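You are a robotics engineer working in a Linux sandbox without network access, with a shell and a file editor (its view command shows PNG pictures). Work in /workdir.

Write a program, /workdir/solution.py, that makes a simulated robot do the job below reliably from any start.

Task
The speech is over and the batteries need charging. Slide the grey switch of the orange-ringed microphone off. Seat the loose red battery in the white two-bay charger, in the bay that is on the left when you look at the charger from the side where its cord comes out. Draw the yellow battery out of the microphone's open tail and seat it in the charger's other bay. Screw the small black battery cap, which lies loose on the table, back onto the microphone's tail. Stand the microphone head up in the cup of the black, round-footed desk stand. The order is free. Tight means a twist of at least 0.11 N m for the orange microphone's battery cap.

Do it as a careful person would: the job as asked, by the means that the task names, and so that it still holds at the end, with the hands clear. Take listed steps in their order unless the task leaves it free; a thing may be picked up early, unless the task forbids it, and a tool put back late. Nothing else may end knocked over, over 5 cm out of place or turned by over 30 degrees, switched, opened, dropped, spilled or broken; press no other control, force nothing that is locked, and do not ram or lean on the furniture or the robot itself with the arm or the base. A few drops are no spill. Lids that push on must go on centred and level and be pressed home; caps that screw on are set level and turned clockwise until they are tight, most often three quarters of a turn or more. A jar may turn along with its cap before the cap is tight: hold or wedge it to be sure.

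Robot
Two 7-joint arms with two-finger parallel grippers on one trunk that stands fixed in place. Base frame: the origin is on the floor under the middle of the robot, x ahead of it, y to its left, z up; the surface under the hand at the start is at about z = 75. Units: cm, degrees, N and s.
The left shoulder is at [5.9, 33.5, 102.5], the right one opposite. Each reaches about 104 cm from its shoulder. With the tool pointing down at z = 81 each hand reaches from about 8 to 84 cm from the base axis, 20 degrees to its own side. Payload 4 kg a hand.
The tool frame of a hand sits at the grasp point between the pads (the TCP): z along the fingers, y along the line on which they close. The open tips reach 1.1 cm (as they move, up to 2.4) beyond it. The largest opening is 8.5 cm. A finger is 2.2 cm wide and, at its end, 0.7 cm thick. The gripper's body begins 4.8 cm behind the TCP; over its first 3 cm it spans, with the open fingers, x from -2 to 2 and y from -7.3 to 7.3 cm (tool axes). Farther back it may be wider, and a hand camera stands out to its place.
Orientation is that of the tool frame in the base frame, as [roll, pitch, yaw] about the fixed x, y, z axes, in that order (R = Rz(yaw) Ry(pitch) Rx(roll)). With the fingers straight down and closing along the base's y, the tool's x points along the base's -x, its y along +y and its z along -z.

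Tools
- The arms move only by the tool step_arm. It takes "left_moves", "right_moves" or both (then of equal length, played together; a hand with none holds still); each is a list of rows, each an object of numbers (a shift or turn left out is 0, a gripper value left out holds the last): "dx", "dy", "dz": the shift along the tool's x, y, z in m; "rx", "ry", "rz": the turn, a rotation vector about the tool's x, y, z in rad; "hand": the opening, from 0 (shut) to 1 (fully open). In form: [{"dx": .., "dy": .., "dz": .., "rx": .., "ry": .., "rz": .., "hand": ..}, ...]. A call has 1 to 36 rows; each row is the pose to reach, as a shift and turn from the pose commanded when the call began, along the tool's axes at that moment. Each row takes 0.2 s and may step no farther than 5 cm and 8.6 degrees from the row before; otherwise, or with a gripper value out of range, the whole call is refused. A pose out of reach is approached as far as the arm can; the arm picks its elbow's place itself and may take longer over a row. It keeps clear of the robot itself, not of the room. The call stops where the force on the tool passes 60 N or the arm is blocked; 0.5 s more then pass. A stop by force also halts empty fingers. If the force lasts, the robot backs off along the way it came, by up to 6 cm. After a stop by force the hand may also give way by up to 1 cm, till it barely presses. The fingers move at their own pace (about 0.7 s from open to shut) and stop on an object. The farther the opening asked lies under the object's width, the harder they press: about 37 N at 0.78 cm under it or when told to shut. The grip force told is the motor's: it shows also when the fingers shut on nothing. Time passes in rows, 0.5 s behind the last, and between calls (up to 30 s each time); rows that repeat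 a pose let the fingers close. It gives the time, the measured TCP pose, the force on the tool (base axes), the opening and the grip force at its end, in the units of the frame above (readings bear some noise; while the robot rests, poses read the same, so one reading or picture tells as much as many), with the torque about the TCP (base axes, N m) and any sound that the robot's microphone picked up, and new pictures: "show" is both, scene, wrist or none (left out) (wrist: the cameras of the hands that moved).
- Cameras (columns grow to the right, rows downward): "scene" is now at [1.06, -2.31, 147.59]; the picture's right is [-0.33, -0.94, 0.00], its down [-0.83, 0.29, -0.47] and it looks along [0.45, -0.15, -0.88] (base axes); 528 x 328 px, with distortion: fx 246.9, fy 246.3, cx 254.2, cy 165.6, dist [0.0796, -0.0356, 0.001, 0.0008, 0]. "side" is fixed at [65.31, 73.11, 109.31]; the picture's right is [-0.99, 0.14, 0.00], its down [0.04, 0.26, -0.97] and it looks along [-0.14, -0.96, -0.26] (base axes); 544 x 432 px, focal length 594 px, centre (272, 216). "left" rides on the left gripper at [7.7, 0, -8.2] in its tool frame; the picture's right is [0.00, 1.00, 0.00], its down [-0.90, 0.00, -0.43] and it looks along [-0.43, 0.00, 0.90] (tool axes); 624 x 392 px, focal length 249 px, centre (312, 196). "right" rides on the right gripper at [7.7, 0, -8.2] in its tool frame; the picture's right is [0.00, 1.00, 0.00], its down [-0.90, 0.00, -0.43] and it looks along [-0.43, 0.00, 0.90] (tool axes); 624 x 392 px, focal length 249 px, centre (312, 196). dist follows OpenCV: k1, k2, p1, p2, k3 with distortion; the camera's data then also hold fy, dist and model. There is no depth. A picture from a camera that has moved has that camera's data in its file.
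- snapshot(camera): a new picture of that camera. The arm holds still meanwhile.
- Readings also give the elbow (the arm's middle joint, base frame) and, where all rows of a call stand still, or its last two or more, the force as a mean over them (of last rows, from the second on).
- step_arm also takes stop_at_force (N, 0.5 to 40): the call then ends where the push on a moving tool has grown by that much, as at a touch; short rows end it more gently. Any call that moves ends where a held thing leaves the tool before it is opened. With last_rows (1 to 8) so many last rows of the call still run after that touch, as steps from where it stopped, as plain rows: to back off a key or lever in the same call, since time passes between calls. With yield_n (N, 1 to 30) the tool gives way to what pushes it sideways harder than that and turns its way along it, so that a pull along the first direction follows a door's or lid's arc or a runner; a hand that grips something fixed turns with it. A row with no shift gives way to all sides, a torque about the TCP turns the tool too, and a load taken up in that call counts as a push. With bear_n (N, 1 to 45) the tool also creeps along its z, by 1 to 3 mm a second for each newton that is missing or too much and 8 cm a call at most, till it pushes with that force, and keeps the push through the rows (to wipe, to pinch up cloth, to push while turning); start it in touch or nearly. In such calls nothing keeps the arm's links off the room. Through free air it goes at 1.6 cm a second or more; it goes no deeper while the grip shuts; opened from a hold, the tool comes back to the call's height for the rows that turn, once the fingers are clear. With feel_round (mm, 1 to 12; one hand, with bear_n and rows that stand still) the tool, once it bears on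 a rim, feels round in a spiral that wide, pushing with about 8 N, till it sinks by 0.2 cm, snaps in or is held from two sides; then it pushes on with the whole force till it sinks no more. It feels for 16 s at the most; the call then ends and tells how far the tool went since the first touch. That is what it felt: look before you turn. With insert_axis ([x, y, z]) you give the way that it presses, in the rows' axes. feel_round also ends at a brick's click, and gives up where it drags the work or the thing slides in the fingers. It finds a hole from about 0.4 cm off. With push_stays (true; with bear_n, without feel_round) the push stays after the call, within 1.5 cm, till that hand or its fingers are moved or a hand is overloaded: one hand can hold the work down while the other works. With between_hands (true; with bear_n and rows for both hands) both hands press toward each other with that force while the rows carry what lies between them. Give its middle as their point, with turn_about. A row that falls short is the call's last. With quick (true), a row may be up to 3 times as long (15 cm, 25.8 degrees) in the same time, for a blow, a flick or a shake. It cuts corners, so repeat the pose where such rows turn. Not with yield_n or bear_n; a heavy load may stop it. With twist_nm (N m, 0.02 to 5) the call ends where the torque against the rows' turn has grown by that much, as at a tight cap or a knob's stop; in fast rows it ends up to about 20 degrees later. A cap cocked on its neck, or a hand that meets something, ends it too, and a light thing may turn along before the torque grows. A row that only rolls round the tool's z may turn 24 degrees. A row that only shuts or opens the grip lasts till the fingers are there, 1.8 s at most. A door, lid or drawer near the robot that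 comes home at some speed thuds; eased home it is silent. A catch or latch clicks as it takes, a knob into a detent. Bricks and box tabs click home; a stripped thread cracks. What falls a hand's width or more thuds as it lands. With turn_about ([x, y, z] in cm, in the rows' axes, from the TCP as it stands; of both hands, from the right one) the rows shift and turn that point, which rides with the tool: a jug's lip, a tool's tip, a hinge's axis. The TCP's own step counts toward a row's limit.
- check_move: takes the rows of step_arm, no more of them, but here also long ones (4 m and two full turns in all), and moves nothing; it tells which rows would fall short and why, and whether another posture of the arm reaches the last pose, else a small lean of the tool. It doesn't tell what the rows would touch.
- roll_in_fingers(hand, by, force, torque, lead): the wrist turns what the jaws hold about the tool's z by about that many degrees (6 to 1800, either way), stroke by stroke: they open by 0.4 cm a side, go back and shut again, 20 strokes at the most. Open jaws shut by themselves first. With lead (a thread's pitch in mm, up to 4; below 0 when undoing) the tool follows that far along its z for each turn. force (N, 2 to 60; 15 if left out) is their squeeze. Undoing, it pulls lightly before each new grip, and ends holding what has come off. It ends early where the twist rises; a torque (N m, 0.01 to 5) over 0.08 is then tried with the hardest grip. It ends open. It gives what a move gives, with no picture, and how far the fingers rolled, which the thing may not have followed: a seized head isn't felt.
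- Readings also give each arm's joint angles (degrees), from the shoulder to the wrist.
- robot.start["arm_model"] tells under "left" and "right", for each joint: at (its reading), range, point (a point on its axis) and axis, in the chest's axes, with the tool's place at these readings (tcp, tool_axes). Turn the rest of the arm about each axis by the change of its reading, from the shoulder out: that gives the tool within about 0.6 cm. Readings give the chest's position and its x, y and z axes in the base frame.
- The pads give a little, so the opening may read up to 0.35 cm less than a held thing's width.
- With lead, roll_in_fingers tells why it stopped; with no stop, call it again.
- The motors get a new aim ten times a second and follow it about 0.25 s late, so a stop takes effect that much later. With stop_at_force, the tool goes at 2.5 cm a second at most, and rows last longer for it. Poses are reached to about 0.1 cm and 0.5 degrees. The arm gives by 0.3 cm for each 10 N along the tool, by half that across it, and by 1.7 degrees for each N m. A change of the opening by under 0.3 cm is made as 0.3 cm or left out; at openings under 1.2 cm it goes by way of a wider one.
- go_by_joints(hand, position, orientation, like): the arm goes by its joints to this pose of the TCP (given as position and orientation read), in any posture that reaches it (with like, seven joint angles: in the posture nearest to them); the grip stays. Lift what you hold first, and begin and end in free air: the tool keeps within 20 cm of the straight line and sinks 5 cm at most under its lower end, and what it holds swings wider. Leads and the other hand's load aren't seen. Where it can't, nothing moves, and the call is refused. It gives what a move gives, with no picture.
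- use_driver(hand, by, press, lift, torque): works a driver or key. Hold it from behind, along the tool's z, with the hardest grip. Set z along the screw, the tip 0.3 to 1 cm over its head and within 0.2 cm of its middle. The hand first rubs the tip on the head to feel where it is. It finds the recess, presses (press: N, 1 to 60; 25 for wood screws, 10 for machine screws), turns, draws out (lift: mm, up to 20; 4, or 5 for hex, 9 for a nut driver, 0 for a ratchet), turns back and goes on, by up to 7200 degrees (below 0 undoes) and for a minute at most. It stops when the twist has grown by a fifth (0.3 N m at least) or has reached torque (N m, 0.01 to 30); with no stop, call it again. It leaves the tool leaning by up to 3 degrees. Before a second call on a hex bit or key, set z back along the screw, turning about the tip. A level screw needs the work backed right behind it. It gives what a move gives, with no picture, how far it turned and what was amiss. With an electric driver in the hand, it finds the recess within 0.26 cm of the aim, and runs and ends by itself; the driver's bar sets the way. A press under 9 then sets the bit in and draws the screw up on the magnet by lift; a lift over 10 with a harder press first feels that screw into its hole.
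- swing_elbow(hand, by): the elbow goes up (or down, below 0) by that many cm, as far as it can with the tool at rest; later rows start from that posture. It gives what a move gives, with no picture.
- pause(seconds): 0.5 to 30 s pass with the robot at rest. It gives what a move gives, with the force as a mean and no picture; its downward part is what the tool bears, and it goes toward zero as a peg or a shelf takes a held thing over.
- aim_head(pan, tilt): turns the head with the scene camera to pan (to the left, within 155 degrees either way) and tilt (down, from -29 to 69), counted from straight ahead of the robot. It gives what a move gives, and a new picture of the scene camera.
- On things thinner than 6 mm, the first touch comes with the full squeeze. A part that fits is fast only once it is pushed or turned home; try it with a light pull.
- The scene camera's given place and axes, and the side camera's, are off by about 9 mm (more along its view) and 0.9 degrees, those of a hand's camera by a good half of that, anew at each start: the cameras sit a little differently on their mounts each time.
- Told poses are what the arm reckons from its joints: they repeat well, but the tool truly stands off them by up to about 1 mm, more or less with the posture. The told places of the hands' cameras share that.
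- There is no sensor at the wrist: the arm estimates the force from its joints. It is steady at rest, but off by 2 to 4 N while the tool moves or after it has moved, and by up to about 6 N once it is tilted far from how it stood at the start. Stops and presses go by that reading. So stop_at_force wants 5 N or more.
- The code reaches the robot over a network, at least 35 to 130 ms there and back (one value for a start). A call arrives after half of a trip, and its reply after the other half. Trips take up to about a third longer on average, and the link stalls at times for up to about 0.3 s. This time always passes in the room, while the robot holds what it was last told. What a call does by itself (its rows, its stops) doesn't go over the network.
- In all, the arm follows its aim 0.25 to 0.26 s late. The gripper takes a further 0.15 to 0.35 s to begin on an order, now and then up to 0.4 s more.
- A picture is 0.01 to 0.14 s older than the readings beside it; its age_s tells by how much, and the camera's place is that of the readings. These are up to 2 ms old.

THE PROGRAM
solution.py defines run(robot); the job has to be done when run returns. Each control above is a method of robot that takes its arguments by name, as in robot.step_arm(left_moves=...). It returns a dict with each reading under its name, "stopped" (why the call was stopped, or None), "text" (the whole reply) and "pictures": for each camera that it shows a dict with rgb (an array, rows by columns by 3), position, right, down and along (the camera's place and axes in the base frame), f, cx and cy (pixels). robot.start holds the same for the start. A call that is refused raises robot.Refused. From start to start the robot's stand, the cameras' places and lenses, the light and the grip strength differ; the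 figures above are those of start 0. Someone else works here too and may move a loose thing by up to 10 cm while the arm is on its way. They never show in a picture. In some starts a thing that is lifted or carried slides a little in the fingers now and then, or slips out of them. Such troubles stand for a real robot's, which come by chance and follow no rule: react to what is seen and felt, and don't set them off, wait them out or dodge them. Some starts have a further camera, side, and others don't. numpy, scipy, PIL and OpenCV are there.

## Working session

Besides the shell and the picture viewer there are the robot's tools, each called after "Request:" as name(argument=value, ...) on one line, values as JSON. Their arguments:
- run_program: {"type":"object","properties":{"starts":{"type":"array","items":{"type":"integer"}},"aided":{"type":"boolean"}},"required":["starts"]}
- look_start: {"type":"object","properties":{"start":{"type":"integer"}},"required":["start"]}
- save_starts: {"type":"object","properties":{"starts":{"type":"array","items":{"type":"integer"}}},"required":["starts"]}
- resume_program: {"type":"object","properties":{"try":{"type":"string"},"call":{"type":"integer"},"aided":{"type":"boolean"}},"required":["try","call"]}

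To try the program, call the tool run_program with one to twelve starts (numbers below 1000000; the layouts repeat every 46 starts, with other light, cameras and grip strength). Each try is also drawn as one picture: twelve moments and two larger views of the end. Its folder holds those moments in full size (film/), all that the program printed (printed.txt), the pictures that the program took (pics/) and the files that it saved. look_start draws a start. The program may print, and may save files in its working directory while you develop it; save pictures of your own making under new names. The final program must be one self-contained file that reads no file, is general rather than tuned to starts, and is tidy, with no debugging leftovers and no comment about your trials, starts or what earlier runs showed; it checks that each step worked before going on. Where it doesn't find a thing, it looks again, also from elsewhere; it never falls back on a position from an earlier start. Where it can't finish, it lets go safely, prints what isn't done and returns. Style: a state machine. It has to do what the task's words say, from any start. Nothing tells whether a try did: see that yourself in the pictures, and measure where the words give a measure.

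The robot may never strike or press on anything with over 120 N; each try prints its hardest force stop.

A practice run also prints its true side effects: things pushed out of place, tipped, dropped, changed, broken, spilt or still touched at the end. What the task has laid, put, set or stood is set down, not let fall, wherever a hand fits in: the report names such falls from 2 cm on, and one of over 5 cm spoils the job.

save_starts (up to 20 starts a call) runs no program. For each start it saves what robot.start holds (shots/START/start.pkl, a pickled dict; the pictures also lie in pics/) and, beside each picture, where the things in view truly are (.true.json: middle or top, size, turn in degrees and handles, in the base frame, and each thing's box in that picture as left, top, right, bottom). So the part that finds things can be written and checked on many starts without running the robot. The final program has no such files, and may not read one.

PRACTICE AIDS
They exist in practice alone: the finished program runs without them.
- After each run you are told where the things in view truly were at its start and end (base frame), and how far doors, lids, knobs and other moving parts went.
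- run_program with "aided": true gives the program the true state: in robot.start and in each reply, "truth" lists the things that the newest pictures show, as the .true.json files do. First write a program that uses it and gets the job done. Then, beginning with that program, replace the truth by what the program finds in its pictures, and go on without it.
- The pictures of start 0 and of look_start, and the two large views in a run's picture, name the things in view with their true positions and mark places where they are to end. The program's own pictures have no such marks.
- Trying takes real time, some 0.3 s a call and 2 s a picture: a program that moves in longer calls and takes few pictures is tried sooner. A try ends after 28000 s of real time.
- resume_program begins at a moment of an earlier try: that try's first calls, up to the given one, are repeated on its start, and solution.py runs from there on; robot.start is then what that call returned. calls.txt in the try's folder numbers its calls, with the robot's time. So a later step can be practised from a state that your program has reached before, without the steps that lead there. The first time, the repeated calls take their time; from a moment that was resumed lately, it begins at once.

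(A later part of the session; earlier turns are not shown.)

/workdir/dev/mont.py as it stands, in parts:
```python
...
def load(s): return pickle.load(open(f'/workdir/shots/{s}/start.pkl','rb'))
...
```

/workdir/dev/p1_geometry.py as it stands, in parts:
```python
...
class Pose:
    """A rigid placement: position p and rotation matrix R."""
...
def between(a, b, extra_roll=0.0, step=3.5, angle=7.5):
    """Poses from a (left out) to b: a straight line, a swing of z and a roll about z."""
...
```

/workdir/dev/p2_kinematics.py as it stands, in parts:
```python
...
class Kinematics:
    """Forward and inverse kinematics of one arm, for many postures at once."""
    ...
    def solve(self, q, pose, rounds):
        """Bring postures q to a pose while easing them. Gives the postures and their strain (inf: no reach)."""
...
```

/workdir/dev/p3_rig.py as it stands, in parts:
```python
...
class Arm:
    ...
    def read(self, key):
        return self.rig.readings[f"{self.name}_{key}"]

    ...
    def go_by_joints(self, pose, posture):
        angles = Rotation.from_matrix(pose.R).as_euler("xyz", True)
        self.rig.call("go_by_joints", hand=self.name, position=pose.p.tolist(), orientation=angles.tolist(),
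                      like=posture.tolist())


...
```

Request:
run_program(starts=[1,2,3,4,5,6], aided=true)

```text
start 1: the program ran to its end; ended at 49 s after 38 calls; force stops 0; side effects: none; picture: runs/015_start1/film.png
truly, at the start (base frame, cm): orange microphone switch middle [65.0, -21.9, 79.3], slid to 1.0 (shut 0.0, open 1.0); rechargeable cell middle [60.4, 2.5, 75.7], turned -170.0 degrees; right charger bay top [48.0, 6.7, 76.8], turned 90.0 degrees; rechargeable cell middle [65.0, -12.0, 76.6], turned -90.0 degrees; left charger bay top [48.0, 1.3, 76.8], turned 90.0 degrees; orange-ringed microphone middle [65.0, -21.3, 77.1], turned -90.0 degrees; cup of the desk stand top [82.0, 10.0, 77.0], turned 180.0 degrees; cell charger middle [48.0, 4.0, 76.5], turned 90.0 degrees; timer plug middle [30.0, -20.0, 79.2], turned 180.0 degrees; charger cord middle [33.2, 6.3, 76.5]; applause cassette middle [53.2, 21.0, 75.6], turned -90.0 degrees; pen pot middle [32.0, 27.0, 79.9], turned 180.0 degrees; charger plug middle [30.0, -10.0, 79.2], turned 180.0 degrees; timer cord middle [34.0, -29.9, 76.5]; reset key middle [46.0, -41.2, 80.8], slid to -0.0 (shut 0.0, open 0.2); rubber stamp middle [66.0, 15.0, 78.8], turned -90.0 degrees
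truly, at the end (base frame, cm): orange microphone switch middle [65.0, -21.9, 79.3], slid to 1.0 (shut 0.0, open 1.0); rechargeable cell middle [60.4, 2.5, 75.7], turned -170.0 degrees; right charger bay top [48.0, 6.7, 76.8], turned 90.0 degrees; rechargeable cell middle [65.0, -12.0, 76.6], turned -90.0 degrees; left charger bay top [48.0, 1.3, 76.8], turned 90.0 degrees; orange-ringed microphone middle [65.0, -21.3, 77.1], turned -90.0 degrees; cup of the desk stand top [82.0, 10.0, 77.0], turned 180.0 degrees; orange microphone's battery cap middle [75.0, -7.0, 76.8], turned 180.0 degrees; ballot box lid middle [35.1, 45.0, 89.5], turned to -0.0 degrees (shut 0.0, open 105.0); pen pot middle [32.0, 27.0, 79.9], turned 180.0 degrees; timer power switch middle [50.9, -41.6, 77.5], slid to 0.0 (shut 0.0, open 1.2); ballot box middle [35.0, 45.0, 82.0], turned 90.0 degrees; cell charger middle [48.0, 4.0, 76.5], turned 90.0 degrees; reset key middle [46.0, -41.2, 80.8], slid to -0.0 (shut 0.0, open 0.2); voting card middle [49.0, 35.0, 75.2], its own corners [[52.0, 30.9, 75.0], [51.5, 39.4, 75.0], [46.0, 39.0, 75.0], [46.6, 30.6, 75.0]], 100% lying open; start and stop key middle [46.0, -45.8, 80.8], slid to -0.0 (shut 0.0, open 0.2)
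truly, parts that move: orange microphone switch slides from 0 (shut) to 10 (open) mm: 10 at the start, 10 to 10 on the way, 10 at the end; reset key slides from 0 (shut) to 2 (open) mm: -0 at the start, -0 to -0 on the way, -0 at the end; start and stop key slides from 0 (shut) to 2 (open) mm: -0 at the start, -0 to -0 on the way, -0 at the end; ink pad lid turns from 0 (shut) to 175 (open) degrees: 175 at the start, 175 to 175 on the way, 175 at the end; ballot box lid turns from 0 (shut) to 105 (open) degrees: -0 at the start, -0 to -0 on the way, -0 at the end; timer power switch slides from 0 (shut) to 12 (open) mm: 0 at the start, 0 to 0 on the way, 0 at the end
#1 t=1.4 step_arm  right p=[34.95, -35.0, 107.98] o=[179.9, 0.2, -179.9] F=[0.0, -0.2, 0.2] w=8.51 g=0.1 q=[-83, 22, -104, 102, 22, 84, 156]  
#3 t=4.6 step_arm  left p=[49.19, 13.28, 97.28] o=[179.9, -25.8, -109.8] F=[0.6, -0.2, 0.3] w=8.51 g=0.0 q=[-1, 30, -14, 88, -20, 68, 106]  
#6 t=8.0 step_arm  left p=[51.57, 8.46, 93.29] o=[-179.9, -25.3, -45.0] F=[0.7, 0.1, 0.8] w=8.51 g=0.0 q=[24, 21, 2, 109, -22, 28, 40]  
#9 t=10.3 step_arm  left p=[68.66, 6.6, 97.32] o=[179.7, -25.4, -10.0] F=[1.7, -1.5, 0.9] w=8.51 g=0.0 q=[39, 38, 26, 73, -14, 46, -5]  
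#12 t=13.5 step_arm  left p=[53.8, 13.42, 93.23] o=[-180.0, -25.4, 50.1] F=[0.8, -0.1, 1.9] w=8.51 g=0.1 q=[69, 41, 55, 91, -10, 55, -69]  
#14 t=16.8 step_arm  left p=[34.9, 34.99, 108.02] o=[179.7, -25.5, 49.9] F=[0.6, -0.1, -0.4] w=8.51 g=0.1 q=[138, 21, 142, 117, 6, 62, -49]  
#16 t=20.0 step_arm  right p=[49.15, -13.14, 97.22] o=[-179.9, -25.4, 110.1] F=[0.0, -1.9, 0.0] w=8.51 g=0.2 q=[-22, 40, -54, 87, 6, 66, 84]  
#19 t=23.4 step_arm  right p=[51.56, -8.4, 93.34] o=[-179.8, -25.4, 44.9] F=[0.1, -1.9, -0.8] w=8.51 g=0.0 q=[3, 24, -26, 108, 4, 26, 17]  
#22 t=25.7 step_arm  right p=[68.6, -6.55, 97.24] o=[-179.7, -25.4, 9.9] F=[0.5, 0.1, -0.7] w=8.51 g=0.0 q=[25, 37, -2, 73, 10, 46, -22]  
#25 t=28.9 step_arm  right p=[53.77, -13.36, 93.25] o=[180.0, -25.6, -49.9] F=[-0.2, -0.8, -1.1] w=8.51 g=0.1 q=[53, 34, 24, 90, 15, 56, -90]  
#27 t=31.6 step_arm  right p=[34.93, -35.03, 108.01] o=[-180.0, -25.5, -49.8] F=[0.0, 0.7, -1.2] w=8.51 g=0.1 q=[55, -14, 25, 117, 32, 74, -88]  
NO charger
NO chargershut
NO red
NO cap
#29 t=36.3 step_arm  left p=[75.17, 12.23, 92.69] o=[179.8, -42.8, -16.9] F=[0.0, -0.1, 0.3] w=8.51 g=0.0 q=[168, -47, 134, 91, 84, 27, -63]  
NO tail
#31 t=40.5 step_arm  left p=[40.02, 30.0, 104.94] o=[-179.8, -42.7, -17.3] F=[-0.8, -1.1, 2.5] w=8.51 g=0.1 q=[71, -38, 41, 138, 54, 39, -44]  
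#33 t=45.6 step_arm  right p=[62.48, -25.86, 91.49] o=[-177.7, -16.6, 77.9] F=[-0.3, -0.7, -0.5] w=6.53 g=0.1 q=[6, 41, 15, 75, -29, 68, 95]  
#34 t=47.0 step_arm  right p=[64.99, -25.0, 84.23] o=[-179.9, -20.0, 89.9] F=[0.3, -1.0, -1.8] w=6.53 g=0.1 q=[2, 50, 10, 72, -31, 64, 109]  
#37 t=49.1 step_arm  right p=[65.01, -18.56, 84.36] o=[-180.0, 0.0, 90.0] F=[0.0, -1.3, 0.4] w=6.53 g=0.1 q=[23, 51, 20, 66, -17, 65, 87]

start 2: the program ran to its end; ended at 52 s after 51 calls; force stops 0; side effects: none; picture: runs/015_start2/film.png
truly, at the start (base frame, cm): rechargeable cell middle [65.4, 7.5, 75.7], turned -170.0 degrees; right charger bay top [53.0, 11.7, 76.8], turned 90.0 degrees; rechargeable cell middle [70.0, -7.0, 76.6], turned -90.0 degrees; left charger bay top [53.0, 6.3, 76.8], turned 90.0 degrees; orange-ringed microphone middle [70.0, -16.3, 77.1], turned -90.0 degrees; cup of the desk stand top [87.0, 15.0, 77.0], turned 180.0 degrees; timer plug middle [35.0, -15.0, 79.2], turned 180.0 degrees; timer cord middle [39.0, -24.9, 76.5]; reset key middle [51.0, -36.2, 80.8], slid to -0.0 (shut 0.0, open 0.2); charger cord middle [38.2, 11.3, 76.5]; charger plug middle [35.0, -5.0, 79.2], turned 180.0 degrees; start and stop key middle [51.0, -40.8, 80.8], slid to -0.0 (shut 0.0, open 0.2); pen pot middle [37.0, 32.0, 79.9], turned 180.0 degrees; cell charger middle [53.0, 9.0, 76.5], turned 90.0 degrees; timer power switch middle [55.9, -36.6, 77.5], slid to 0.0 (shut 0.0, open 1.2); applause cassette middle [58.2, 26.0, 75.6], turned -90.0 degrees
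truly, at the end (base frame, cm): orange microphone switch middle [70.0, -16.9, 79.3], slid to 1.0 (shut 0.0, open 1.0); rechargeable cell middle [65.4, 7.5, 75.7], turned -170.0 degrees; right charger bay top [53.0, 11.7, 76.8], turned 90.0 degrees; rechargeable cell middle [70.0, -7.0, 76.6], turned -90.0 degrees; left charger bay top [53.0, 6.3, 76.8], turned 90.0 degrees; orange-ringed microphone middle [70.0, -16.3, 77.1], turned -90.0 degrees; cup of the desk stand top [87.0, 15.0, 77.0], turned 180.0 degrees; orange microphone's battery cap middle [80.0, -2.0, 76.8], turned 180.0 degrees; ballot box lid middle [40.1, 50.0, 89.5], turned to -0.0 degrees (shut 0.0, open 105.0); pen pot middle [37.0, 32.0, 79.9], turned 180.0 degrees; timer power switch middle [55.9, -36.6, 77.5], slid to 0.0 (shut 0.0, open 1.2); cell charger middle [53.0, 9.0, 76.5], turned 90.0 degrees; reset key middle [51.0, -36.2, 80.8], slid to -0.0 (shut 0.0, open 0.2); ballot box middle [40.0, 50.0, 82.0], turned 90.0 degrees; start and stop key middle [51.0, -40.8, 80.8], slid to -0.0 (shut 0.0, open 0.2); timer cord middle [39.0, -24.9, 76.5]
truly, parts that move: reset key slides from 0 (shut) to 2 (open) mm: -0 at the start, -0 to -0 on the way, -0 at the end; start and stop key slides from 0 (shut) to 2 (open) mm: -0 at the start, -0 to -0 on the way, -0 at the end; timer power switch slides from 0 (shut) to 12 (open) mm: 0 at the start, 0 to 0 on the way, 0 at the end; speech length dial turns from 0 (shut) to 180 (open) degrees: 0 at the start, 0 to 0 on the way, 0 at the end; orange microphone switch slides from 0 (shut) to 10 (open) mm: 10 at the start, 10 to 10 on the way, 10 at the end; ink pad lid turns from 0 (shut) to 175 (open) degrees: 175 at the start, 175 to 175 on the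 way, 175 at the end; ballot box lid turns from 0 (shut) to 105 (open) degrees: -0 at the start, -0 to -0 on the way, -0 at the end
 the last pose)
#30 t=37.1 step_arm  left p=[56.05, 9.08, 87.93] o=[179.8, 0.0, 180.0] F=[-0.4, 0.0, -1.5] w=8.53 g=0.1 q=[57, 55, 66, 78, -49, 77, -171]  
#33 t=38.7 step_arm  left p=[58.04, 9.01, 85.04] o=[179.8, -0.1, 180.0] F=[0.7, -0.9, 0.0] w=1.37 g=0.1 q=[54, 58, 63, 76, -51, 76, -171]  
check 14 left hand would fall short: row 10, 11, 12, 13, 14 (row 10: joint 7 at its end (1 is at the shoulder); short by 0.3 cm and 161.0 degrees; another posture of the arm reaches the last pose)
NO red
check 12 left hand would fall short: row 11 (row 11: joint 4 at its end (1 is at the shoulder); short by 1.8 cm and 250.0 degrees; another posture of the arm reaches the last pose)
check 13 left hand would fall short: row 11 (row 11: joint 4 at its end (1 is at the shoulder); short by 1.6 cm and 231.0 degrees; another posture of the arm reaches the last pose)
check 12 left hand would fall short: row 11 (row 11: joint 4 at its end (1 is at the shoulder); short by 2.1 cm and 281.0 degrees; another posture of the arm reaches the last pose)
NO cap
check 12 left hand would fall short: row 12 (row 12: joint 4 at its end (1 is at the shoulder); short by 1.4 cm and 206.0 degrees; another posture of the arm reaches the last pose)
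check 13 left hand would fall short: row 12, 13 (row 12: joint 5, 7 at its end (1 is at the shoulder); short by 0.1 cm and 10.0 degrees; another posture of the arm reaches the last pose)
check 12 left hand would fall short: row 12 (row 12: joint 7 at its end (1 is at the shoulder); short by 1.1 cm and 169.0 degrees; another posture of the arm reaches the last pose)
NO stand
check 16 left hand would fall short: row 11 (row 11: joint 7 at its end (1 is at the shoulder); short by 0.8 cm and 184.0 degrees; another posture of the arm reaches the last pose)
NO tail
#43 t=42.5 step_arm  left p=[39.94, 30.03, 104.98] o=[179.9, -0.1, 180.0] F=[0.2, -0.3, -0.9] w=1.37 g=0.0 q=[75, 21, 94, 102, -21, 80, -157]  
#45 t=47.6 step_arm  right p=[67.14, -21.25, 91.49] o=[-177.9, -16.8, 78.1] F=[-0.3, 0.1, -0.6] w=6.52 g=0.1 q=[7, 47, 9, 62, -25, 71, 86]  
#46 t=49.0 step_arm  right p=[70.02, -19.93, 84.42] o=[179.9, -20.1, 90.2] F=[0.5, 0.2, 0.9] w=6.52 g=0.1 q=[4, 56, 6, 56, -27, 69, 99]  
#47 t=49.8 step_arm  right p=[69.96, -20.08, 84.19] o=[-180.0, -20.0, 90.1] F=[1.0, 0.2, -0.1] w=6.52 g=0.1 q=[4, 56, 6, 57, -27, 69, 99]  
#50 t=51.9 step_arm  right p=[70.02, -13.62, 84.32] o=[-180.0, 0.2, 90.1] F=[-0.1, 0.1, 0.9] w=6.52 g=0.0 q=[22, 60, 16, 45, -14, 76, 80]

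start 3: the program ran to its end; ended at 73 s after 56 calls; force stops 0; side effects: none; picture: runs/015_start3/film.png
truly, at the start (base frame, cm): orange microphone switch middle [65.0, -11.9, 79.3], slid to 1.0 (shut 0.0, open 1.0); rechargeable cell middle [60.4, 12.5, 75.7], turned -170.0 degrees; right charger bay top [48.0, 16.7, 76.8], turned 90.0 degrees; rechargeable cell middle [65.0, -2.0, 76.6], turned -90.0 degrees; left charger bay top [48.0, 11.3, 76.8], turned 90.0 degrees; orange-ringed microphone middle [65.0, -11.3, 77.1], turned -90.0 degrees; cup of the desk stand top [82.0, 20.0, 77.0], turned 180.0 degrees; reset key middle [46.0, -31.2, 80.8], slid to -0.0 (shut 0.0, open 0.2); start and stop key middle [46.0, -35.8, 80.8], slid to -0.0 (shut 0.0, open 0.2); timer power switch middle [50.9, -31.6, 77.5], slid to 0.0 (shut 0.0, open 1.2); timer cord middle [34.0, -19.9, 76.5]; speech timer middle [43.0, -41.0, 79.3], turned 90.0 degrees; timer plug middle [30.0, -10.0, 79.2], turned 180.0 degrees; speech length dial middle [46.0, -49.8, 81.4], turned to 0.0 degrees (shut 0.0, open 180.0); cell charger middle [48.0, 14.0, 76.5], turned 90.0 degrees; charger cord middle [33.2, 16.3, 76.5]
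truly, at the end (base frame, cm): orange microphone switch middle [65.0, -11.9, 79.3], slid to 1.0 (shut 0.0, open 1.0); rechargeable cell middle [60.4, 12.5, 75.7], turned -170.0 degrees; right charger bay top [48.0, 16.7, 76.8], turned 90.0 degrees; rechargeable cell middle [65.0, -2.0, 76.6], turned -90.0 degrees; left charger bay top [48.0, 11.3, 76.8], turned 90.0 degrees; orange-ringed microphone middle [65.0, -11.3, 77.1], turned -90.0 degrees; cup of the desk stand top [82.0, 20.0, 77.0], turned 180.0 degrees; orange microphone's battery cap middle [75.0, 3.0, 76.8], turned 180.0 degrees; timer power switch middle [50.9, -31.6, 77.5], slid to 0.0 (shut 0.0, open 1.2); pen pot middle [32.0, 37.0, 79.9], turned 180.0 degrees; cell charger middle [48.0, 14.0, 76.5], turned 90.0 degrees; ballot box lid middle [35.1, 55.0, 89.5], turned to -0.0 degrees (shut 0.0, open 105.0); reset key middle [46.0, -31.2, 80.8], slid to -0.0 (shut 0.0, open 0.2); applause cassette middle [53.2, 31.0, 75.6], turned -90.0 degrees; charger cord middle [33.2, 16.3, 76.5]; start and stop key middle [46.0, -35.8, 80.8], slid to -0.0 (shut 0.0, open 0.2)
truly, parts that move: orange microphone switch slides from 0 (shut) to 10 (open) mm: 10 at the start, 10 to 10 on the way, 10 at the end; reset key slides from 0 (shut) to 2 (open) mm: -0 at the start, -0 to -0 on the way, -0 at the end; start and stop key slides from 0 (shut) to 2 (open) mm: -0 at the start, -0 to -0 on the way, -0 at the end; timer power switch slides from 0 (shut) to 12 (open) mm: 0 at the start, 0 to 0 on the way, 0 at the end; speech length dial turns from 0 (shut) to 180 (open) degrees: 0 at the start, 0 to 0 on the way, 0 at the end; ballot box lid turns from 0 (shut) to 105 (open) degrees: -0 at the start, -0 to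 -0 on the way, -0 at the end; ink pad lid turns from 0 (shut) to 175 (open) degrees: 175 at the start, 175 to 175 on the way, 175 at the end
.53 g=0.0 q=[5, 24, -23, 108, 1, 26, 19]  
#22 t=26.6 step_arm  right p=[68.67, -6.57, 97.3] o=[179.9, -25.7, 10.0] F=[-1.0, -1.1, 1.4] w=8.53 g=0.1 q=[26, 37, 1, 73, 9, 46, -20]  
#25 t=29.7 step_arm  right p=[53.84, -13.37, 93.3] o=[179.9, -25.7, -50.1] F=[-3.9, -0.7, -0.2] w=8.53 g=0.1 q=[54, 34, 27, 90, 13, 56, -89]  
#27 t=32.3 step_arm  right p=[34.94, -34.99, 108.02] o=[-179.8, -25.7, -50.0] F=[-0.2, 0.8, 1.0] w=8.53 g=0.0 q=[58, -15, 27, 117, 34, 75, -90]  
#29 t=37.4 step_arm  left p=[45.11, 21.76, 96.61] o=[-174.6, 7.9, -94.4] F=[-2.4, 1.7, -1.0] w=8.53 g=0.0 q=[156, -26, 118, 105, 36, 66, 43]  
#30 t=40.8 step_arm  left p=[50.98, 13.99, 87.96] o=[-179.9, -0.1, 180.0] F=[-1.9, 0.8, 0.4] w=8.53 g=0.1 q=[162, -56, 105, 94, 56, 75, 113]  
#33 t=42.3 step_arm  left p=[52.98, 13.97, 84.93] o=[-180.0, 0.1, 180.0] F=[-1.8, 1.4, -0.2] w=1.36 g=0.2 q=[164, -60, 108, 92, 59, 74, 114]  
#36 t=46.9 step_arm  left p=[60.39, 12.52, 81.96] o=[179.8, 0.0, -79.9] F=[-1.9, -0.2, -1.0] w=3.97 g=0.0 q=[175, -58, 131, 75, 44, 66, 32]  
#39 t=51.3 step_arm  left p=[74.17, 3.36, 83.71] o=[-179.7, -40.1, -24.1] F=[-2.3, -0.6, -0.7] w=6.09 g=0.1 q=[175, -60, 131, 86, 96, 31, -69]  
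#42 t=53.8 step_arm  left p=[72.76, 21.6, 91.03] o=[179.9, -54.3, -10.2] F=[-1.1, 1.3, -2.1] w=8.53 g=0.1 q=[151, -52, 124, 111, 138, 38, -110]  
#45 t=59.0 step_arm  left p=[64.9, -3.56, 82.74] o=[-179.9, -40.5, -90.2] F=[0.0, -1.7, 0.5] w=6.03 g=0.1 q=[175, -64, 139, 69, 175, -43, -99]  
#46 t=59.8 step_arm  left p=[64.92, -3.54, 82.69] o=[-179.9, -40.3, -90.2] F=[-0.4, -0.7, 0.6] w=6.03 g=0.1 q=[175, -64, 139, 69, 175, -43, -99]  ['left hand out of reach, approached as far as the arm can: row 1 (row 1: joint 1, 5 at its end (1 is at the shoulder); short by 0.3 cm and 1.0 degrees)']
#48 t=63.4 step_arm  left p=[39.87, 30.21, 104.74] o=[-179.8, -40.5, -90.1] F=[-1.2, -1.5, -0.9] w=6.03 g=0.2 q=[109, -20, 126, 106, 157, -76, -65]  
#49 t=64.1 step_arm  left p=[40.04, 30.04, 105.01] o=[-180.0, -40.0, -90.0] F=[-1.7, -1.5, -0.1] w=6.03 g=0.3 q=[109, -20, 126, 105, 157, -77, -66]  
#51 t=69.2 step_arm  right p=[62.5, -16.67, 91.51] o=[-178.0, -16.4, 78.0] F=[-2.9, 0.4, 2.2] w=6.53 g=0.1 q=[16, 41, 15, 74, -29, 66, 86]  
#52 t=70.6 step_arm  right p=[65.03, -14.93, 84.32] o=[-179.9, -20.1, 89.7] F=[0.6, -1.2, 1.2] w=6.53 g=0.0 q=[12, 50, 10, 70, -32, 62, 100]  
#55 t=72.7 step_arm  right p=[65.02, -8.59, 84.4] o=[-180.0, 0.1, 89.9] F=[-1.0, 0.8, 1.9] w=6.53 g=0.1 q=[31, 56, 21, 56, -18, 71, 77]

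start 4: the program ran to its end; ended at 73 s after 52 calls; force stops 0; side effects: none; picture: runs/015_start4/film.png
truly, at the start (base frame, cm): orange microphone switch middle [65.0, -16.9, 79.3], slid to 1.0 (shut 0.0, open 1.0); rechargeable cell middle [60.4, 7.5, 75.7], turned -170.0 degrees; right charger bay top [48.0, 11.7, 76.8], turned 90.0 degrees; rechargeable cell middle [65.0, -7.0, 76.6], turned -90.0 degrees; left charger bay top [48.0, 6.3, 76.8], turned 90.0 degrees; orange-ringed microphone middle [65.0, -16.3, 77.1], turned -90.0 degrees; cup of the desk stand top [82.0, 15.0, 77.0], turned 180.0 degrees; timer plug middle [30.0, -15.0, 79.2], turned 180.0 degrees; reset key middle [46.0, -36.2, 80.8], slid to -0.0 (shut 0.0, open 0.2); timer cord middle [34.0, -24.9, 76.5]; charger plug middle [30.0, -5.0, 79.2], turned 180.0 degrees; start and stop key middle [46.0, -40.8, 80.8], slid to -0.0 (shut 0.0, open 0.2); cell charger middle [48.0, 9.0, 76.5], turned 90.0 degrees; timer power switch middle [50.9, -36.6, 77.5], slid to 0.0 (shut 0.0, open 1.2); charger cord middle [33.2, 11.3, 76.5]; pen pot middle [32.0, 32.0, 79.9], turned 180.0 degrees
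truly, at the end (base frame, cm): orange microphone switch middle [65.0, -16.9, 79.3], slid to 1.0 (shut 0.0, open 1.0); rechargeable cell middle [60.4, 7.5, 75.7], turned -170.0 degrees; right charger bay top [48.0, 11.7, 76.8], turned 90.0 degrees; rechargeable cell middle [65.0, -7.0, 76.6], turned -90.0 degrees; left charger bay top [48.0, 6.3, 76.8], turned 90.0 degrees; orange-ringed microphone middle [65.0, -16.3, 77.1], turned -90.0 degrees; cup of the desk stand top [82.0, 15.0, 77.0], turned 180.0 degrees; orange microphone's battery cap middle [75.0, -2.0, 76.8], turned 180.0 degrees; ballot box lid middle [35.1, 50.0, 89.5], turned to -0.0 degrees (shut 0.0, open 105.0); pen pot middle [32.0, 32.0, 79.9], turned 180.0 degrees; timer power switch middle [50.9, -36.6, 77.5], slid to 0.0 (shut 0.0, open 1.2); cell charger middle [48.0, 9.0, 76.5], turned 90.0 degrees; reset key middle [46.0, -36.2, 80.8], slid to -0.0 (shut 0.0, open 0.2); ballot box middle [35.0, 50.0, 82.0], turned 90.0 degrees; applause cassette middle [53.2, 26.0, 75.6], turned -90.0 degrees; voting card middle [49.0, 40.0, 75.2], its own corners [[52.1, 35.9, 75.0], [51.5, 44.4, 75.0], [46.0, 44.0, 75.0], [46.6, 35.6, 75.0]], 100% lying open
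truly, parts that move: orange microphone switch slides from 0 (shut) to 10 (open) mm: 10 at the start, 10 to 10 on the way, 10 at the end; reset key slides from 0 (shut) to 2 (open) mm: -0 at the start, -0 to -0 on the way, -0 at the end; start and stop key slides from 0 (shut) to 2 (open) mm: -0 at the start, -0 to -0 on the way, -0 at the end; timer power switch slides from 0 (shut) to 12 (open) mm: 0 at the start, 0 to 0 on the way, 0 at the end; speech length dial turns from 0 (shut) to 180 (open) degrees: 0 at the start, 0 to 0 on the way, 0 at the end; ink pad lid turns from 0 (shut) to 175 (open) degrees: 175 at the start, 175 to 175 on the way, 175 at the end; ballot box lid turns from 0 (shut) to 105 (open) degrees: -0 at the start, -0 to -0 on the way, -0 at the end
.5, 49.9] F=[-1.4, 0.4, 0.3] w=8.51 g=0.1 q=[65, 38, 46, 91, -2, 54, -76]  
#14 t=18.2 step_arm  left p=[35.01, 35.0, 108.04] o=[179.7, -25.4, 49.8] F=[-1.7, -1.4, 0.6] w=8.51 g=0.0 q=[87, -22, 44, 117, 41, 83, -101]  
#16 t=21.8 step_arm  right p=[49.14, -13.19, 97.26] o=[180.0, -25.3, 110.1] F=[-0.5, -0.7, 0.4] w=8.51 g=0.1 q=[-20, 38, -49, 87, 2, 65, 87]  
#19 t=25.4 step_arm  right p=[51.53, -8.41, 93.22] o=[180.0, -25.6, 45.2] F=[-3.2, 1.3, -1.3] w=8.51 g=0.1 q=[6, 23, -23, 109, 0, 25, 20]  
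#22 t=27.9 step_arm  right p=[68.64, -6.52, 97.28] o=[-179.8, -25.3, 9.9] F=[-3.5, 0.1, -0.4] w=8.51 g=0.0 q=[27, 37, 2, 72, 8, 46, -20]  
#25 t=31.3 step_arm  right p=[53.81, -13.37, 93.29] o=[180.0, -25.8, -50.0] F=[-0.4, 0.0, -0.5] w=8.51 g=0.0 q=[55, 34, 28, 90, 12, 55, -88]  
#27 t=34.2 step_arm  right p=[34.96, -35.03, 107.95] o=[-179.9, -25.7, -49.9] F=[-0.7, 1.4, 0.2] w=8.51 g=0.1 q=[60, -15, 28, 117, 34, 75, -90]  
#29 t=39.5 step_arm  left p=[45.08, 18.6, 96.7] o=[-174.6, 8.0, -94.4] F=[0.9, 3.9, 0.6] w=8.51 g=0.1 q=[155, -48, 89, 103, 56, 88, 18]  
#30 t=42.9 step_arm  left p=[50.99, 9.02, 87.97] o=[-180.0, -0.2, -179.8] F=[0.1, -0.3, 1.5] w=8.51 g=0.2 q=[169, -72, 86, 89, 72, 94, 101]  
#33 t=44.7 step_arm  left p=[53.05, 9.08, 85.0] o=[-180.0, -0.2, -179.8] F=[-0.6, -0.2, -0.7] w=1.44 g=0.0 q=[169, -75, 88, 87, 75, 92, 104]  
NO red
#36 t=50.2 step_arm  left p=[69.3, 0.92, 90.01] o=[-161.0, -24.5, -66.8] F=[0.8, -0.3, -0.2] w=6.0 g=0.1 q=[171, -71, 95, 81, 92, 67, -13]  
#37 t=52.4 step_arm  left p=[74.26, -1.57, 83.76] o=[-179.8, -39.8, -27.3] F=[2.1, -1.7, -1.1] w=6.0 g=0.1 q=[172, -79, 100, 81, 110, 56, -57]  
#40 t=55.0 step_arm  left p=[72.9, 17.24, 91.03] o=[179.8, -54.5, -13.5] F=[3.9, -1.6, 0.4] w=8.47 g=0.1 q=[148, -74, 97, 110, 132, 61, -83]  
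#43 t=59.6 step_arm  left p=[65.03, -8.62, 82.69] o=[-179.8, -40.0, -90.1] F=[3.3, 0.0, -2.2] w=6.0 g=0.1 q=[172, -90, 86, 64, 68, 61, 38]  
#45 t=63.5 step_arm  left p=[39.89, 30.01, 105.0] o=[-179.7, -39.9, -90.0] F=[2.6, 1.3, -2.4] w=6.0 g=0.0 q=[112, -77, 54, 105, 40, 88, 35]  
#47 t=68.8 step_arm  right p=[62.49, -21.23, 91.46] o=[-177.9, -16.5, 77.9] F=[-1.6, 0.0, -1.1] w=6.54 g=0.1 q=[12, 41, 16, 75, -30, 67, 91]  
#48 t=70.2 step_arm  right p=[65.03, -20.04, 84.23] o=[-179.9, -20.1, 90.0] F=[-2.7, 0.3, 0.8] w=6.54 g=0.0 q=[8, 50, 11, 72, -33, 63, 106]  
#51 t=72.5 step_arm  right p=[64.94, -13.62, 84.43] o=[-179.9, -0.3, 90.0] F=[-1.3, -1.4, -0.7] w=6.54 g=0.0 q=[27, 53, 20, 62, -18, 68, 83]

start 5: the program ran to its end; ended at 76 s after 56 calls; force stops 0; side effects: none; picture: runs/015_start5/film.png
truly, at the start (base frame, cm): orange microphone switch middle [60.0, -16.9, 79.3], slid to 1.0 (shut 0.0, open 1.0); rechargeable cell middle [55.4, 7.5, 75.7], turned -170.0 degrees; right charger bay top [43.0, 11.7, 76.8], turned 90.0 degrees; rechargeable cell middle [60.0, -7.0, 76.6], turned -90.0 degrees; left charger bay top [43.0, 6.3, 76.8], turned 90.0 degrees; orange-ringed microphone middle [60.0, -16.2, 77.1], turned -90.0 degrees; cup of the desk stand top [77.0, 15.0, 77.0], turned 180.0 degrees; rubber stamp middle [61.0, 20.0, 78.8], turned -90.0 degrees; applause cassette middle [48.2, 26.0, 75.6], turned -90.0 degrees; cell charger middle [43.0, 9.0, 76.5], turned 90.0 degrees; ink pad lid middle [52.4, 37.0, 75.5], turned to 175.0 degrees (shut 0.0, open 175.0); reset key middle [41.0, -36.2, 80.8], slid to -0.0 (shut 0.0, open 0.2); ink pad middle [59.6, 37.0, 75.7], turned -180.0 degrees; voting card middle [44.0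, 40.0, 75.2], its own corners [[47.0, 36.0, 75.0], [46.4, 44.4, 75.0], [41.0, 44.0, 75.0], [41.6, 35.6, 75.0]], 100% lying open; timer plug middle [25.0, -15.0, 79.2], turned 180.0 degrees; start and stop key middle [41.0, -40.8, 80.8], slid to -0.0 (shut 0.0, open 0.2)
truly, at the end (base frame, cm): orange microphone switch middle [60.0, -16.9, 79.3], slid to 1.0 (shut 0.0, open 1.0); rechargeable cell middle [55.4, 7.5, 75.7], turned -170.0 degrees; right charger bay top [43.0, 11.7, 76.8], turned 90.0 degrees; rechargeable cell middle [60.0, -7.0, 76.6], turned -90.0 degrees; left charger bay top [43.0, 6.3, 76.8], turned 90.0 degrees; orange-ringed microphone middle [60.0, -16.2, 77.1], turned -90.0 degrees; cup of the desk stand top [77.0, 15.0, 77.0], turned 180.0 degrees; orange microphone's battery cap middle [70.0, -2.0, 76.8], turned -180.0 degrees; ballot box lid middle [30.1, 50.0, 89.5], turned to -0.0 degrees (shut 0.0, open 105.0); pen pot middle [27.0, 32.0, 79.9], turned 180.0 degrees; cell charger middle [43.0, 9.0, 76.5], turned 90.0 degrees; reset key middle [41.0, -36.2, 80.8], slid to -0.0 (shut 0.0, open 0.2); applause cassette middle [48.2, 26.0, 75.6], turned -90.0 degrees; voting card middle [44.0, 40.0, 75.2], its own corners [[47.0, 36.0, 75.0], [46.4, 44.4, 75.0], [41.0, 44.0, 75.0], [41.6, 35.6, 75.0]], 100% lying open; ink pad lid middle [52.4, 37.0, 75.5], turned to 175.0 degrees (shut 0.0, open 175.0); ballot box middle [30.0, 50.0, 82.0], turned 90.0 degrees
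truly, parts that move: orange microphone switch slides from 0 (shut) to 10 (open) mm: 10 at the start, 10 to 10 on the way, 10 at the end; ink pad lid turns from 0 (shut) to 175 (open) degrees: 175 at the start, 175 to 175 on the way, 175 at the end; reset key slides from 0 (shut) to 2 (open) mm: -0 at the start, -0 to -0 on the way, -0 at the end; start and stop key slides from 0 (shut) to 2 (open) mm: -0 at the start, -0 to -0 on the way, -0 at the end; speech length dial turns from 0 (shut) to 180 (open) degrees: 0 at the start, 0 to 0 on the way, 0 at the end; ballot box lid turns from 0 (shut) to 105 (open) degrees: -0 at the start, -0 to -0 on the way, -0 at the end; timer power switch slides from 0 (shut) to 12 (open) mm: 0 at the start, 0 to 0 on the way, 0 at the end
-179.5, -25.5, 109.5] F=[-1.2, -0.9, 0.5] w=8.51 g=0.0 q=[-24, 42, -59, 86, 10, 67, 80]  
#19 t=23.4 step_arm  right p=[51.63, -8.41, 93.25] o=[-180.0, -25.6, 45.0] F=[1.3, -0.7, 2.6] w=8.51 g=0.1 q=[0, 25, -30, 108, 8, 26, 13]  
#22 t=25.8 step_arm  right p=[68.68, -6.59, 97.25] o=[180.0, -25.3, 9.8] F=[-1.6, -0.4, 0.5] w=8.51 g=0.0 q=[23, 38, -6, 72, 14, 47, -24]  
#25 t=29.0 step_arm  right p=[53.83, -13.47, 93.27] o=[179.8, -25.6, -50.1] F=[-2.2, 1.4, 0.2] w=8.51 g=0.1 q=[50, 33, 20, 90, 18, 57, -93]  
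#27 t=32.4 step_arm  right p=[35.02, -34.92, 107.98] o=[179.8, -25.6, -50.0] F=[-1.4, -1.3, -0.5] w=8.51 g=0.1 q=[49, -13, 21, 116, 31, 73, -87]  
#29 t=37.6 step_arm  left p=[41.95, 18.6, 96.65] o=[-174.4, 7.8, -94.4] F=[0.6, -1.3, -2.8] w=8.51 g=0.0 q=[56, 15, 34, 107, 1, 57, 71]  
#30 t=41.0 step_arm  left p=[46.04, 9.01, 87.93] o=[-179.9, -0.1, -179.9] F=[-1.4, -1.5, -2.5] w=8.51 g=0.0 q=[36, 32, 8, 97, -5, 52, 154]  
#33 t=42.5 step_arm  left p=[48.06, 9.03, 84.97] o=[-179.8, 0.0, -179.8] F=[-0.7, -1.6, -0.8] w=1.45 g=0.0 q=[34, 36, 8, 95, -6, 49, 156]  
#36 t=47.1 step_arm  left p=[55.43, 7.48, 81.93] o=[179.8, 0.1, -79.8] F=[-0.3, -1.0, 0.8] w=4.03 g=0.0 q=[44, 49, 31, 81, -28, 58, 73]  
#39 t=52.0 step_arm  left p=[69.36, -1.63, 83.74] o=[180.0, -29.9, -29.1] F=[0.1, -2.0, -2.3] w=6.04 g=0.1 q=[46, 53, 34, 79, -54, 32, 40]  
#42 t=55.9 step_arm  left p=[67.93, 17.21, 90.95] o=[-179.5, -54.1, -14.9] F=[1.9, 0.3, -1.1] w=8.51 g=0.1 q=[-13, 42, -39, 116, -32, -34, 47]  
#43 t=57.4 step_arm  left p=[67.93, 17.46, 91.1] o=[179.6, -54.1, -14.2] F=[1.0, -1.7, -0.8] w=8.51 g=0.0 q=[-14, 42, -39, 116, -32, -33, 47]  
#46 t=61.8 step_arm  left p=[59.98, -8.43, 82.84] o=[-179.9, -40.3, -90.0] F=[-0.9, -1.0, -0.5] w=6.04 g=0.0 q=[6, 59, -32, 76, -18, 36, 84]  
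#47 t=62.6 step_arm  left p=[60.0, -8.58, 82.74] o=[-179.9, -40.2, -90.0] F=[-1.2, -1.3, 0.1] w=6.04 g=0.0 q=[6, 59, -32, 75, -18, 36, 84]  
#49 t=66.2 step_arm  left p=[40.07, 29.93, 105.04] o=[179.9, -40.1, -89.9] F=[-0.9, -1.3, -0.5] w=6.04 g=0.0 q=[-62, 20, -47, 103, -25, 76, 114]  
#51 t=72.1 step_arm  right p=[57.99, -21.22, 91.48] o=[-178.0, -16.9, 78.1] F=[1.3, 1.5, 1.5] w=6.53 g=0.1 q=[10, 35, 12, 86, -27, 61, 91]  
#52 t=73.5 step_arm  right p=[60.01, -19.94, 84.29] o=[180.0, -20.1, 89.9] F=[-0.1, -0.2, 0.0] w=6.53 g=0.2 q=[6, 44, 7, 84, -30, 56, 107]  
#55 t=75.7 step_arm  right p=[59.99, -13.52, 84.37] o=[180.0, -0.2, 89.8] F=[0.6, -0.5, -1.6] w=6.53 g=0.0 q=[29, 47, 17, 75, -14, 60, 80]

start 6: the program crashed; ended at 27 s after 23 calls; force stops 0; side effects: none; picture: runs/015_start6/film.png
truly, at the start (base frame, cm): orange microphone switch middle [65.0, -21.9, 79.3], slid to 1.0 (shut 0.0, open 1.0); rechargeable cell middle [60.4, 2.5, 75.7], turned -170.0 degrees; right charger bay top [48.0, 6.7, 76.8], turned 90.0 degrees; rechargeable cell middle [65.0, -12.0, 76.6], turned -90.0 degrees; left charger bay top [48.0, 1.3, 76.8], turned 90.0 degrees; orange-ringed microphone middle [65.0, -21.3, 77.1], turned -90.0 degrees; cup of the desk stand top [82.0, 10.0, 77.0], turned 180.0 degrees; timer plug middle [30.0, -20.0, 79.2], turned 180.0 degrees; reset key middle [46.0, -41.2, 80.8], slid to -0.0 (shut 0.0, open 0.2); timer cord middle [34.0, -29.9, 76.5]; charger plug middle [30.0, -10.0, 79.2], turned 180.0 degrees; charger cord middle [33.2, 6.3, 76.5]; start and stop key middle [46.0, -45.8, 80.8], slid to -0.0 (shut 0.0, open 0.2); pen pot middle [32.0, 27.0, 79.9], turned 180.0 degrees; cell charger middle [48.0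, 4.0, 76.5], turned 90.0 degrees; timer power switch middle [50.9, -41.6, 77.5], slid to 0.0 (shut 0.0, open 1.2)
truly, at the end (base frame, cm): orange microphone switch middle [65.0, -21.9, 79.3], slid to 1.0 (shut 0.0, open 1.0); rechargeable cell middle [60.4, 2.5, 75.7], turned -170.0 degrees; right charger bay top [48.0, 6.7, 76.8], turned 90.0 degrees; rechargeable cell middle [65.0, -12.0, 76.6], turned -90.0 degrees; left charger bay top [48.0, 1.3, 76.8], turned 90.0 degrees; orange-ringed microphone middle [65.0, -21.3, 77.1], turned -90.0 degrees; cup of the desk stand top [82.0, 10.0, 77.0], turned 180.0 degrees; orange microphone's battery cap middle [75.0, -7.0, 76.8], turned 180.0 degrees; ballot box lid middle [35.1, 45.0, 89.5], turned to -0.0 degrees (shut 0.0, open 105.0); rubber stamp middle [66.0, 15.0, 78.8], turned -90.0 degrees; ballot box middle [35.0, 45.0, 82.0], turned 90.0 degrees; microphone desk stand middle [82.0, 10.0, 79.7], turned 180.0 degrees; pen pot middle [32.0, 27.0, 79.9], turned 180.0 degrees; cell charger middle [48.0, 4.0, 76.5], turned 90.0 degrees; voting card middle [49.0, 35.0, 75.2], its own corners [[52.0, 30.9, 75.0], [51.5, 39.4, 75.0], [46.0, 39.0, 75.0], [46.6, 30.6, 75.0]], 100% lying open; voting card middle [49.0, 47.0, 75.1], its own corners [[52.1, 42.9, 75.1], [51.5, 51.4, 75.0], [46.0, 51.0, 75.0], [46.6, 42.6, 75.1]], 100% lying open
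truly, parts that move: orange microphone switch slides from 0 (shut) to 10 (open) mm: 10 at the start, 10 to 10 on the way, 10 at the end; reset key slides from 0 (shut) to 2 (open) mm: -0 at the start, -0 to -0 on the way, -0 at the end; start and stop key slides from 0 (shut) to 2 (open) mm: -0 at the start, -0 to -0 on the way, -0 at the end; timer power switch slides from 0 (shut) to 12 (open) mm: 0 at the start, 0 to 0 on the way, 0 at the end; speech length dial turns from 0 (shut) to 180 (open) degrees: 0 at the start, 0 to 0 on the way, 0 at the end; ink pad lid turns from 0 (shut) to 175 (open) degrees: 175 at the start, 175 to 175 on the way, 175 at the end; ballot box lid turns from 0 (shut) to 105 (open) degrees: -0 at the start, -0 to -0 on the way, -0 at the end
#1 t=1.4 step_arm  right p=[34.98, -34.95, 107.98] o=[179.8, 0.2, 179.9] F=[1.3, 0.7, 1.0] w=8.53 g=0.1 q=[105, -39, 62, 104, 34, 95, 134]  
#3 t=4.8 step_arm  left p=[49.16, 13.24, 97.25] o=[179.8, -25.5, -109.9] F=[1.3, 2.1, -0.3] w=8.53 g=0.1 q=[9, 29, 1, 88, -27, 71, 113]  
#6 t=8.1 step_arm  left p=[51.57, 8.45, 93.33] o=[179.8, -25.6, -44.9] F=[-1.1, 1.8, -1.0] w=8.53 g=0.0 q=[34, 21, 15, 110, -33, 30, 50]  
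#9 t=10.7 step_arm  left p=[68.63, 6.63, 97.23] o=[-179.9, -25.6, -10.0] F=[-0.7, 2.9, -1.0] w=8.53 g=0.1 q=[46, 40, 37, 74, -25, 48, 2]  
#12 t=13.8 step_arm  left p=[53.8, 13.48, 93.22] o=[-180.0, -25.7, 50.0] F=[-0.8, 2.0, 0.7] w=8.53 g=0.0 q=[74, 47, 68, 91, -22, 58, -59]  
#14 t=17.2 step_arm  left p=[35.08, 35.01, 108.05] o=[179.9, -25.7, 50.0] F=[-0.4, 1.0, 0.1] w=8.53 g=0.0 q=[128, 25, 137, 117, 0, 62, -41]  
#16 t=20.5 step_arm  right p=[49.15, -13.16, 97.26] o=[-179.6, -25.6, 110.0] F=[1.4, -0.5, 1.8] w=8.53 g=0.0 q=[149, -45, 111, 89, 17, 67, 75]  
#19 t=23.9 step_arm  right p=[51.55, -8.39, 93.29] o=[-180.0, -25.5, 45.2] F=[0.1, -0.5, 1.0] w=8.53 g=0.1 q=[168, -26, 137, 110, 20, 27, 4]  
#22 t=26.5 step_arm  right p=[68.71, -6.53, 97.24] o=[-179.9, -25.4, 9.8] F=[-0.6, -1.6, 0.8] w=8.53 g=0.1 q=[175, -49, 120, 74, 61, 62, -50]  
Traceback (most recent call last):
  File "solution.py", line 15, in run
    a.travel([[view_pose([x,s*y,75],-Z,z-75,heading(s*h))]],95); g.snap(a,'survey'); note()
    ~~~~~~~~^^^^^^^^^^^^^^^^^^^^^^^^^^^^^^^^^^^^^^^^^^^^^^^^^^^
  File "<string>", line 138, in travel
<run_path>.Setback: the right arm finds no way to its work
```

```bash
cd /workdir
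cat > /tmp/t.py <<'EOF'
exec(open('/workdir/dev/xp.py').read())
import re,ast
for k in (1,5):
    st=pickle.load(open(f'/workdir/shots/{k}/start.pkl','rb')); chest=Pose(st['chest position'],np.array(st['chest axes']).T)
    print(st['arm_model']['left']['range'])
    for h in ('left','right'):
        K=Kinematics(st['arm_model'][h],chest); q=np.array(st[h+'_joint angles'],float); P=Pose(st[h+'_position'],Rotation.from_euler('xyz',st[h+'_orientation'],True).as_matrix())
        n=0
        for l in open(f'/workdir/runs/015_start{k}/printed.txt'):
            m=re.search(h+r' p=(\[.*?\]) o=(\[.*?\]).*q=(\[.*?\])',l)
            if not m: continue
            p,o,qq=[np.array(ast.literal_eval(x),float) for x in m.groups()]; T=Pose(p,Rotation.from_euler('xyz',o,True).as_matrix())
            x=q[None]
            for pose in between(P,T): x,c=K.solve(x,pose,2)
            print(h,qq.astype(int),(x[0]-qq).round().astype(int)); q=qq;P=T; n+=1
            if n>4: break
EOF
python3 /tmp/t.py
```

```text
[[-175.0, 175.0], [-126.0, 126.0], [-175.0, 175.0], [2.0, 145.0], [-175.0, 175.0], [-117.0, 117.0], [-175.0, 175.0]]
left [ -1  30 -14  88 -20  68 106] [ 1  0  1  0 -1  1  1]
left [ 24  21   2 109 -22  28  40] [ 1  0  1  0 -1  0  1]
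left [ 39  38  26  73 -14  46  -5] [ 1  1  0  0 -1  1  1]
left [ 69  41  55  91 -10  55 -69] [0 0 0 0 0 0 0]
left [138  21 142 117   6  62 -49] [-39 -48 -94   0  38  27 -60]
right [ -83   22 -104  102   22   84  156] [-7 -8  3 -1 -8 -3 11]
right [-22  40 -54  87   6  66  84] [ 0 -1  1  0 -1  0  1]
right [  3  24 -26 108   4  26  17] [ 1  0  0  0 -1  0  0]
right [ 25  37  -2  73  10  46 -22] [0 0 1 0 0 0 1]
right [ 53  34  24  90  15  56 -90] [ 0  0  1  0 -1  0  0]
[[-175.0, 175.0], [-126.0, 126.0], [-175.0, 175.0], [2.0, 145.0], [-175.0, 175.0], [-117.0, 117.0], [-175.0, 175.0]]
left [-20  37 -48  87   1  65  88] [0 0 0 0 0 0 0]
left [  6  23 -22 108   0  26  20] [ 1  0  1  1 -1  0  1]
left [ 27  37   2  72   7  46 -19] [ 0  0  1  0 -1  0  0]
left [ 55  34  29  90  11  55 -87] [1 0 0 0 0 0 0]
left [ 60 -15  29 117  34  75 -90] [ 4 -1  2  0  0  1 -1]
right [ -77   31 -108  101   29   89  145] [-1 -2  0  0 -1 -1  1]
right [-24  42 -59  86  10  67  80] [ 0  0  0  0  0 -1  0]
right [  0  25 -30 108   8  26  13] [1 0 1 0 0 0 0]
right [ 23  38  -6  72  14  47 -24] [0 0 1 0 0 0 0]
right [ 50  33  20  90  18  57 -93] [ 0  0  0  0 -1  0  0]
```

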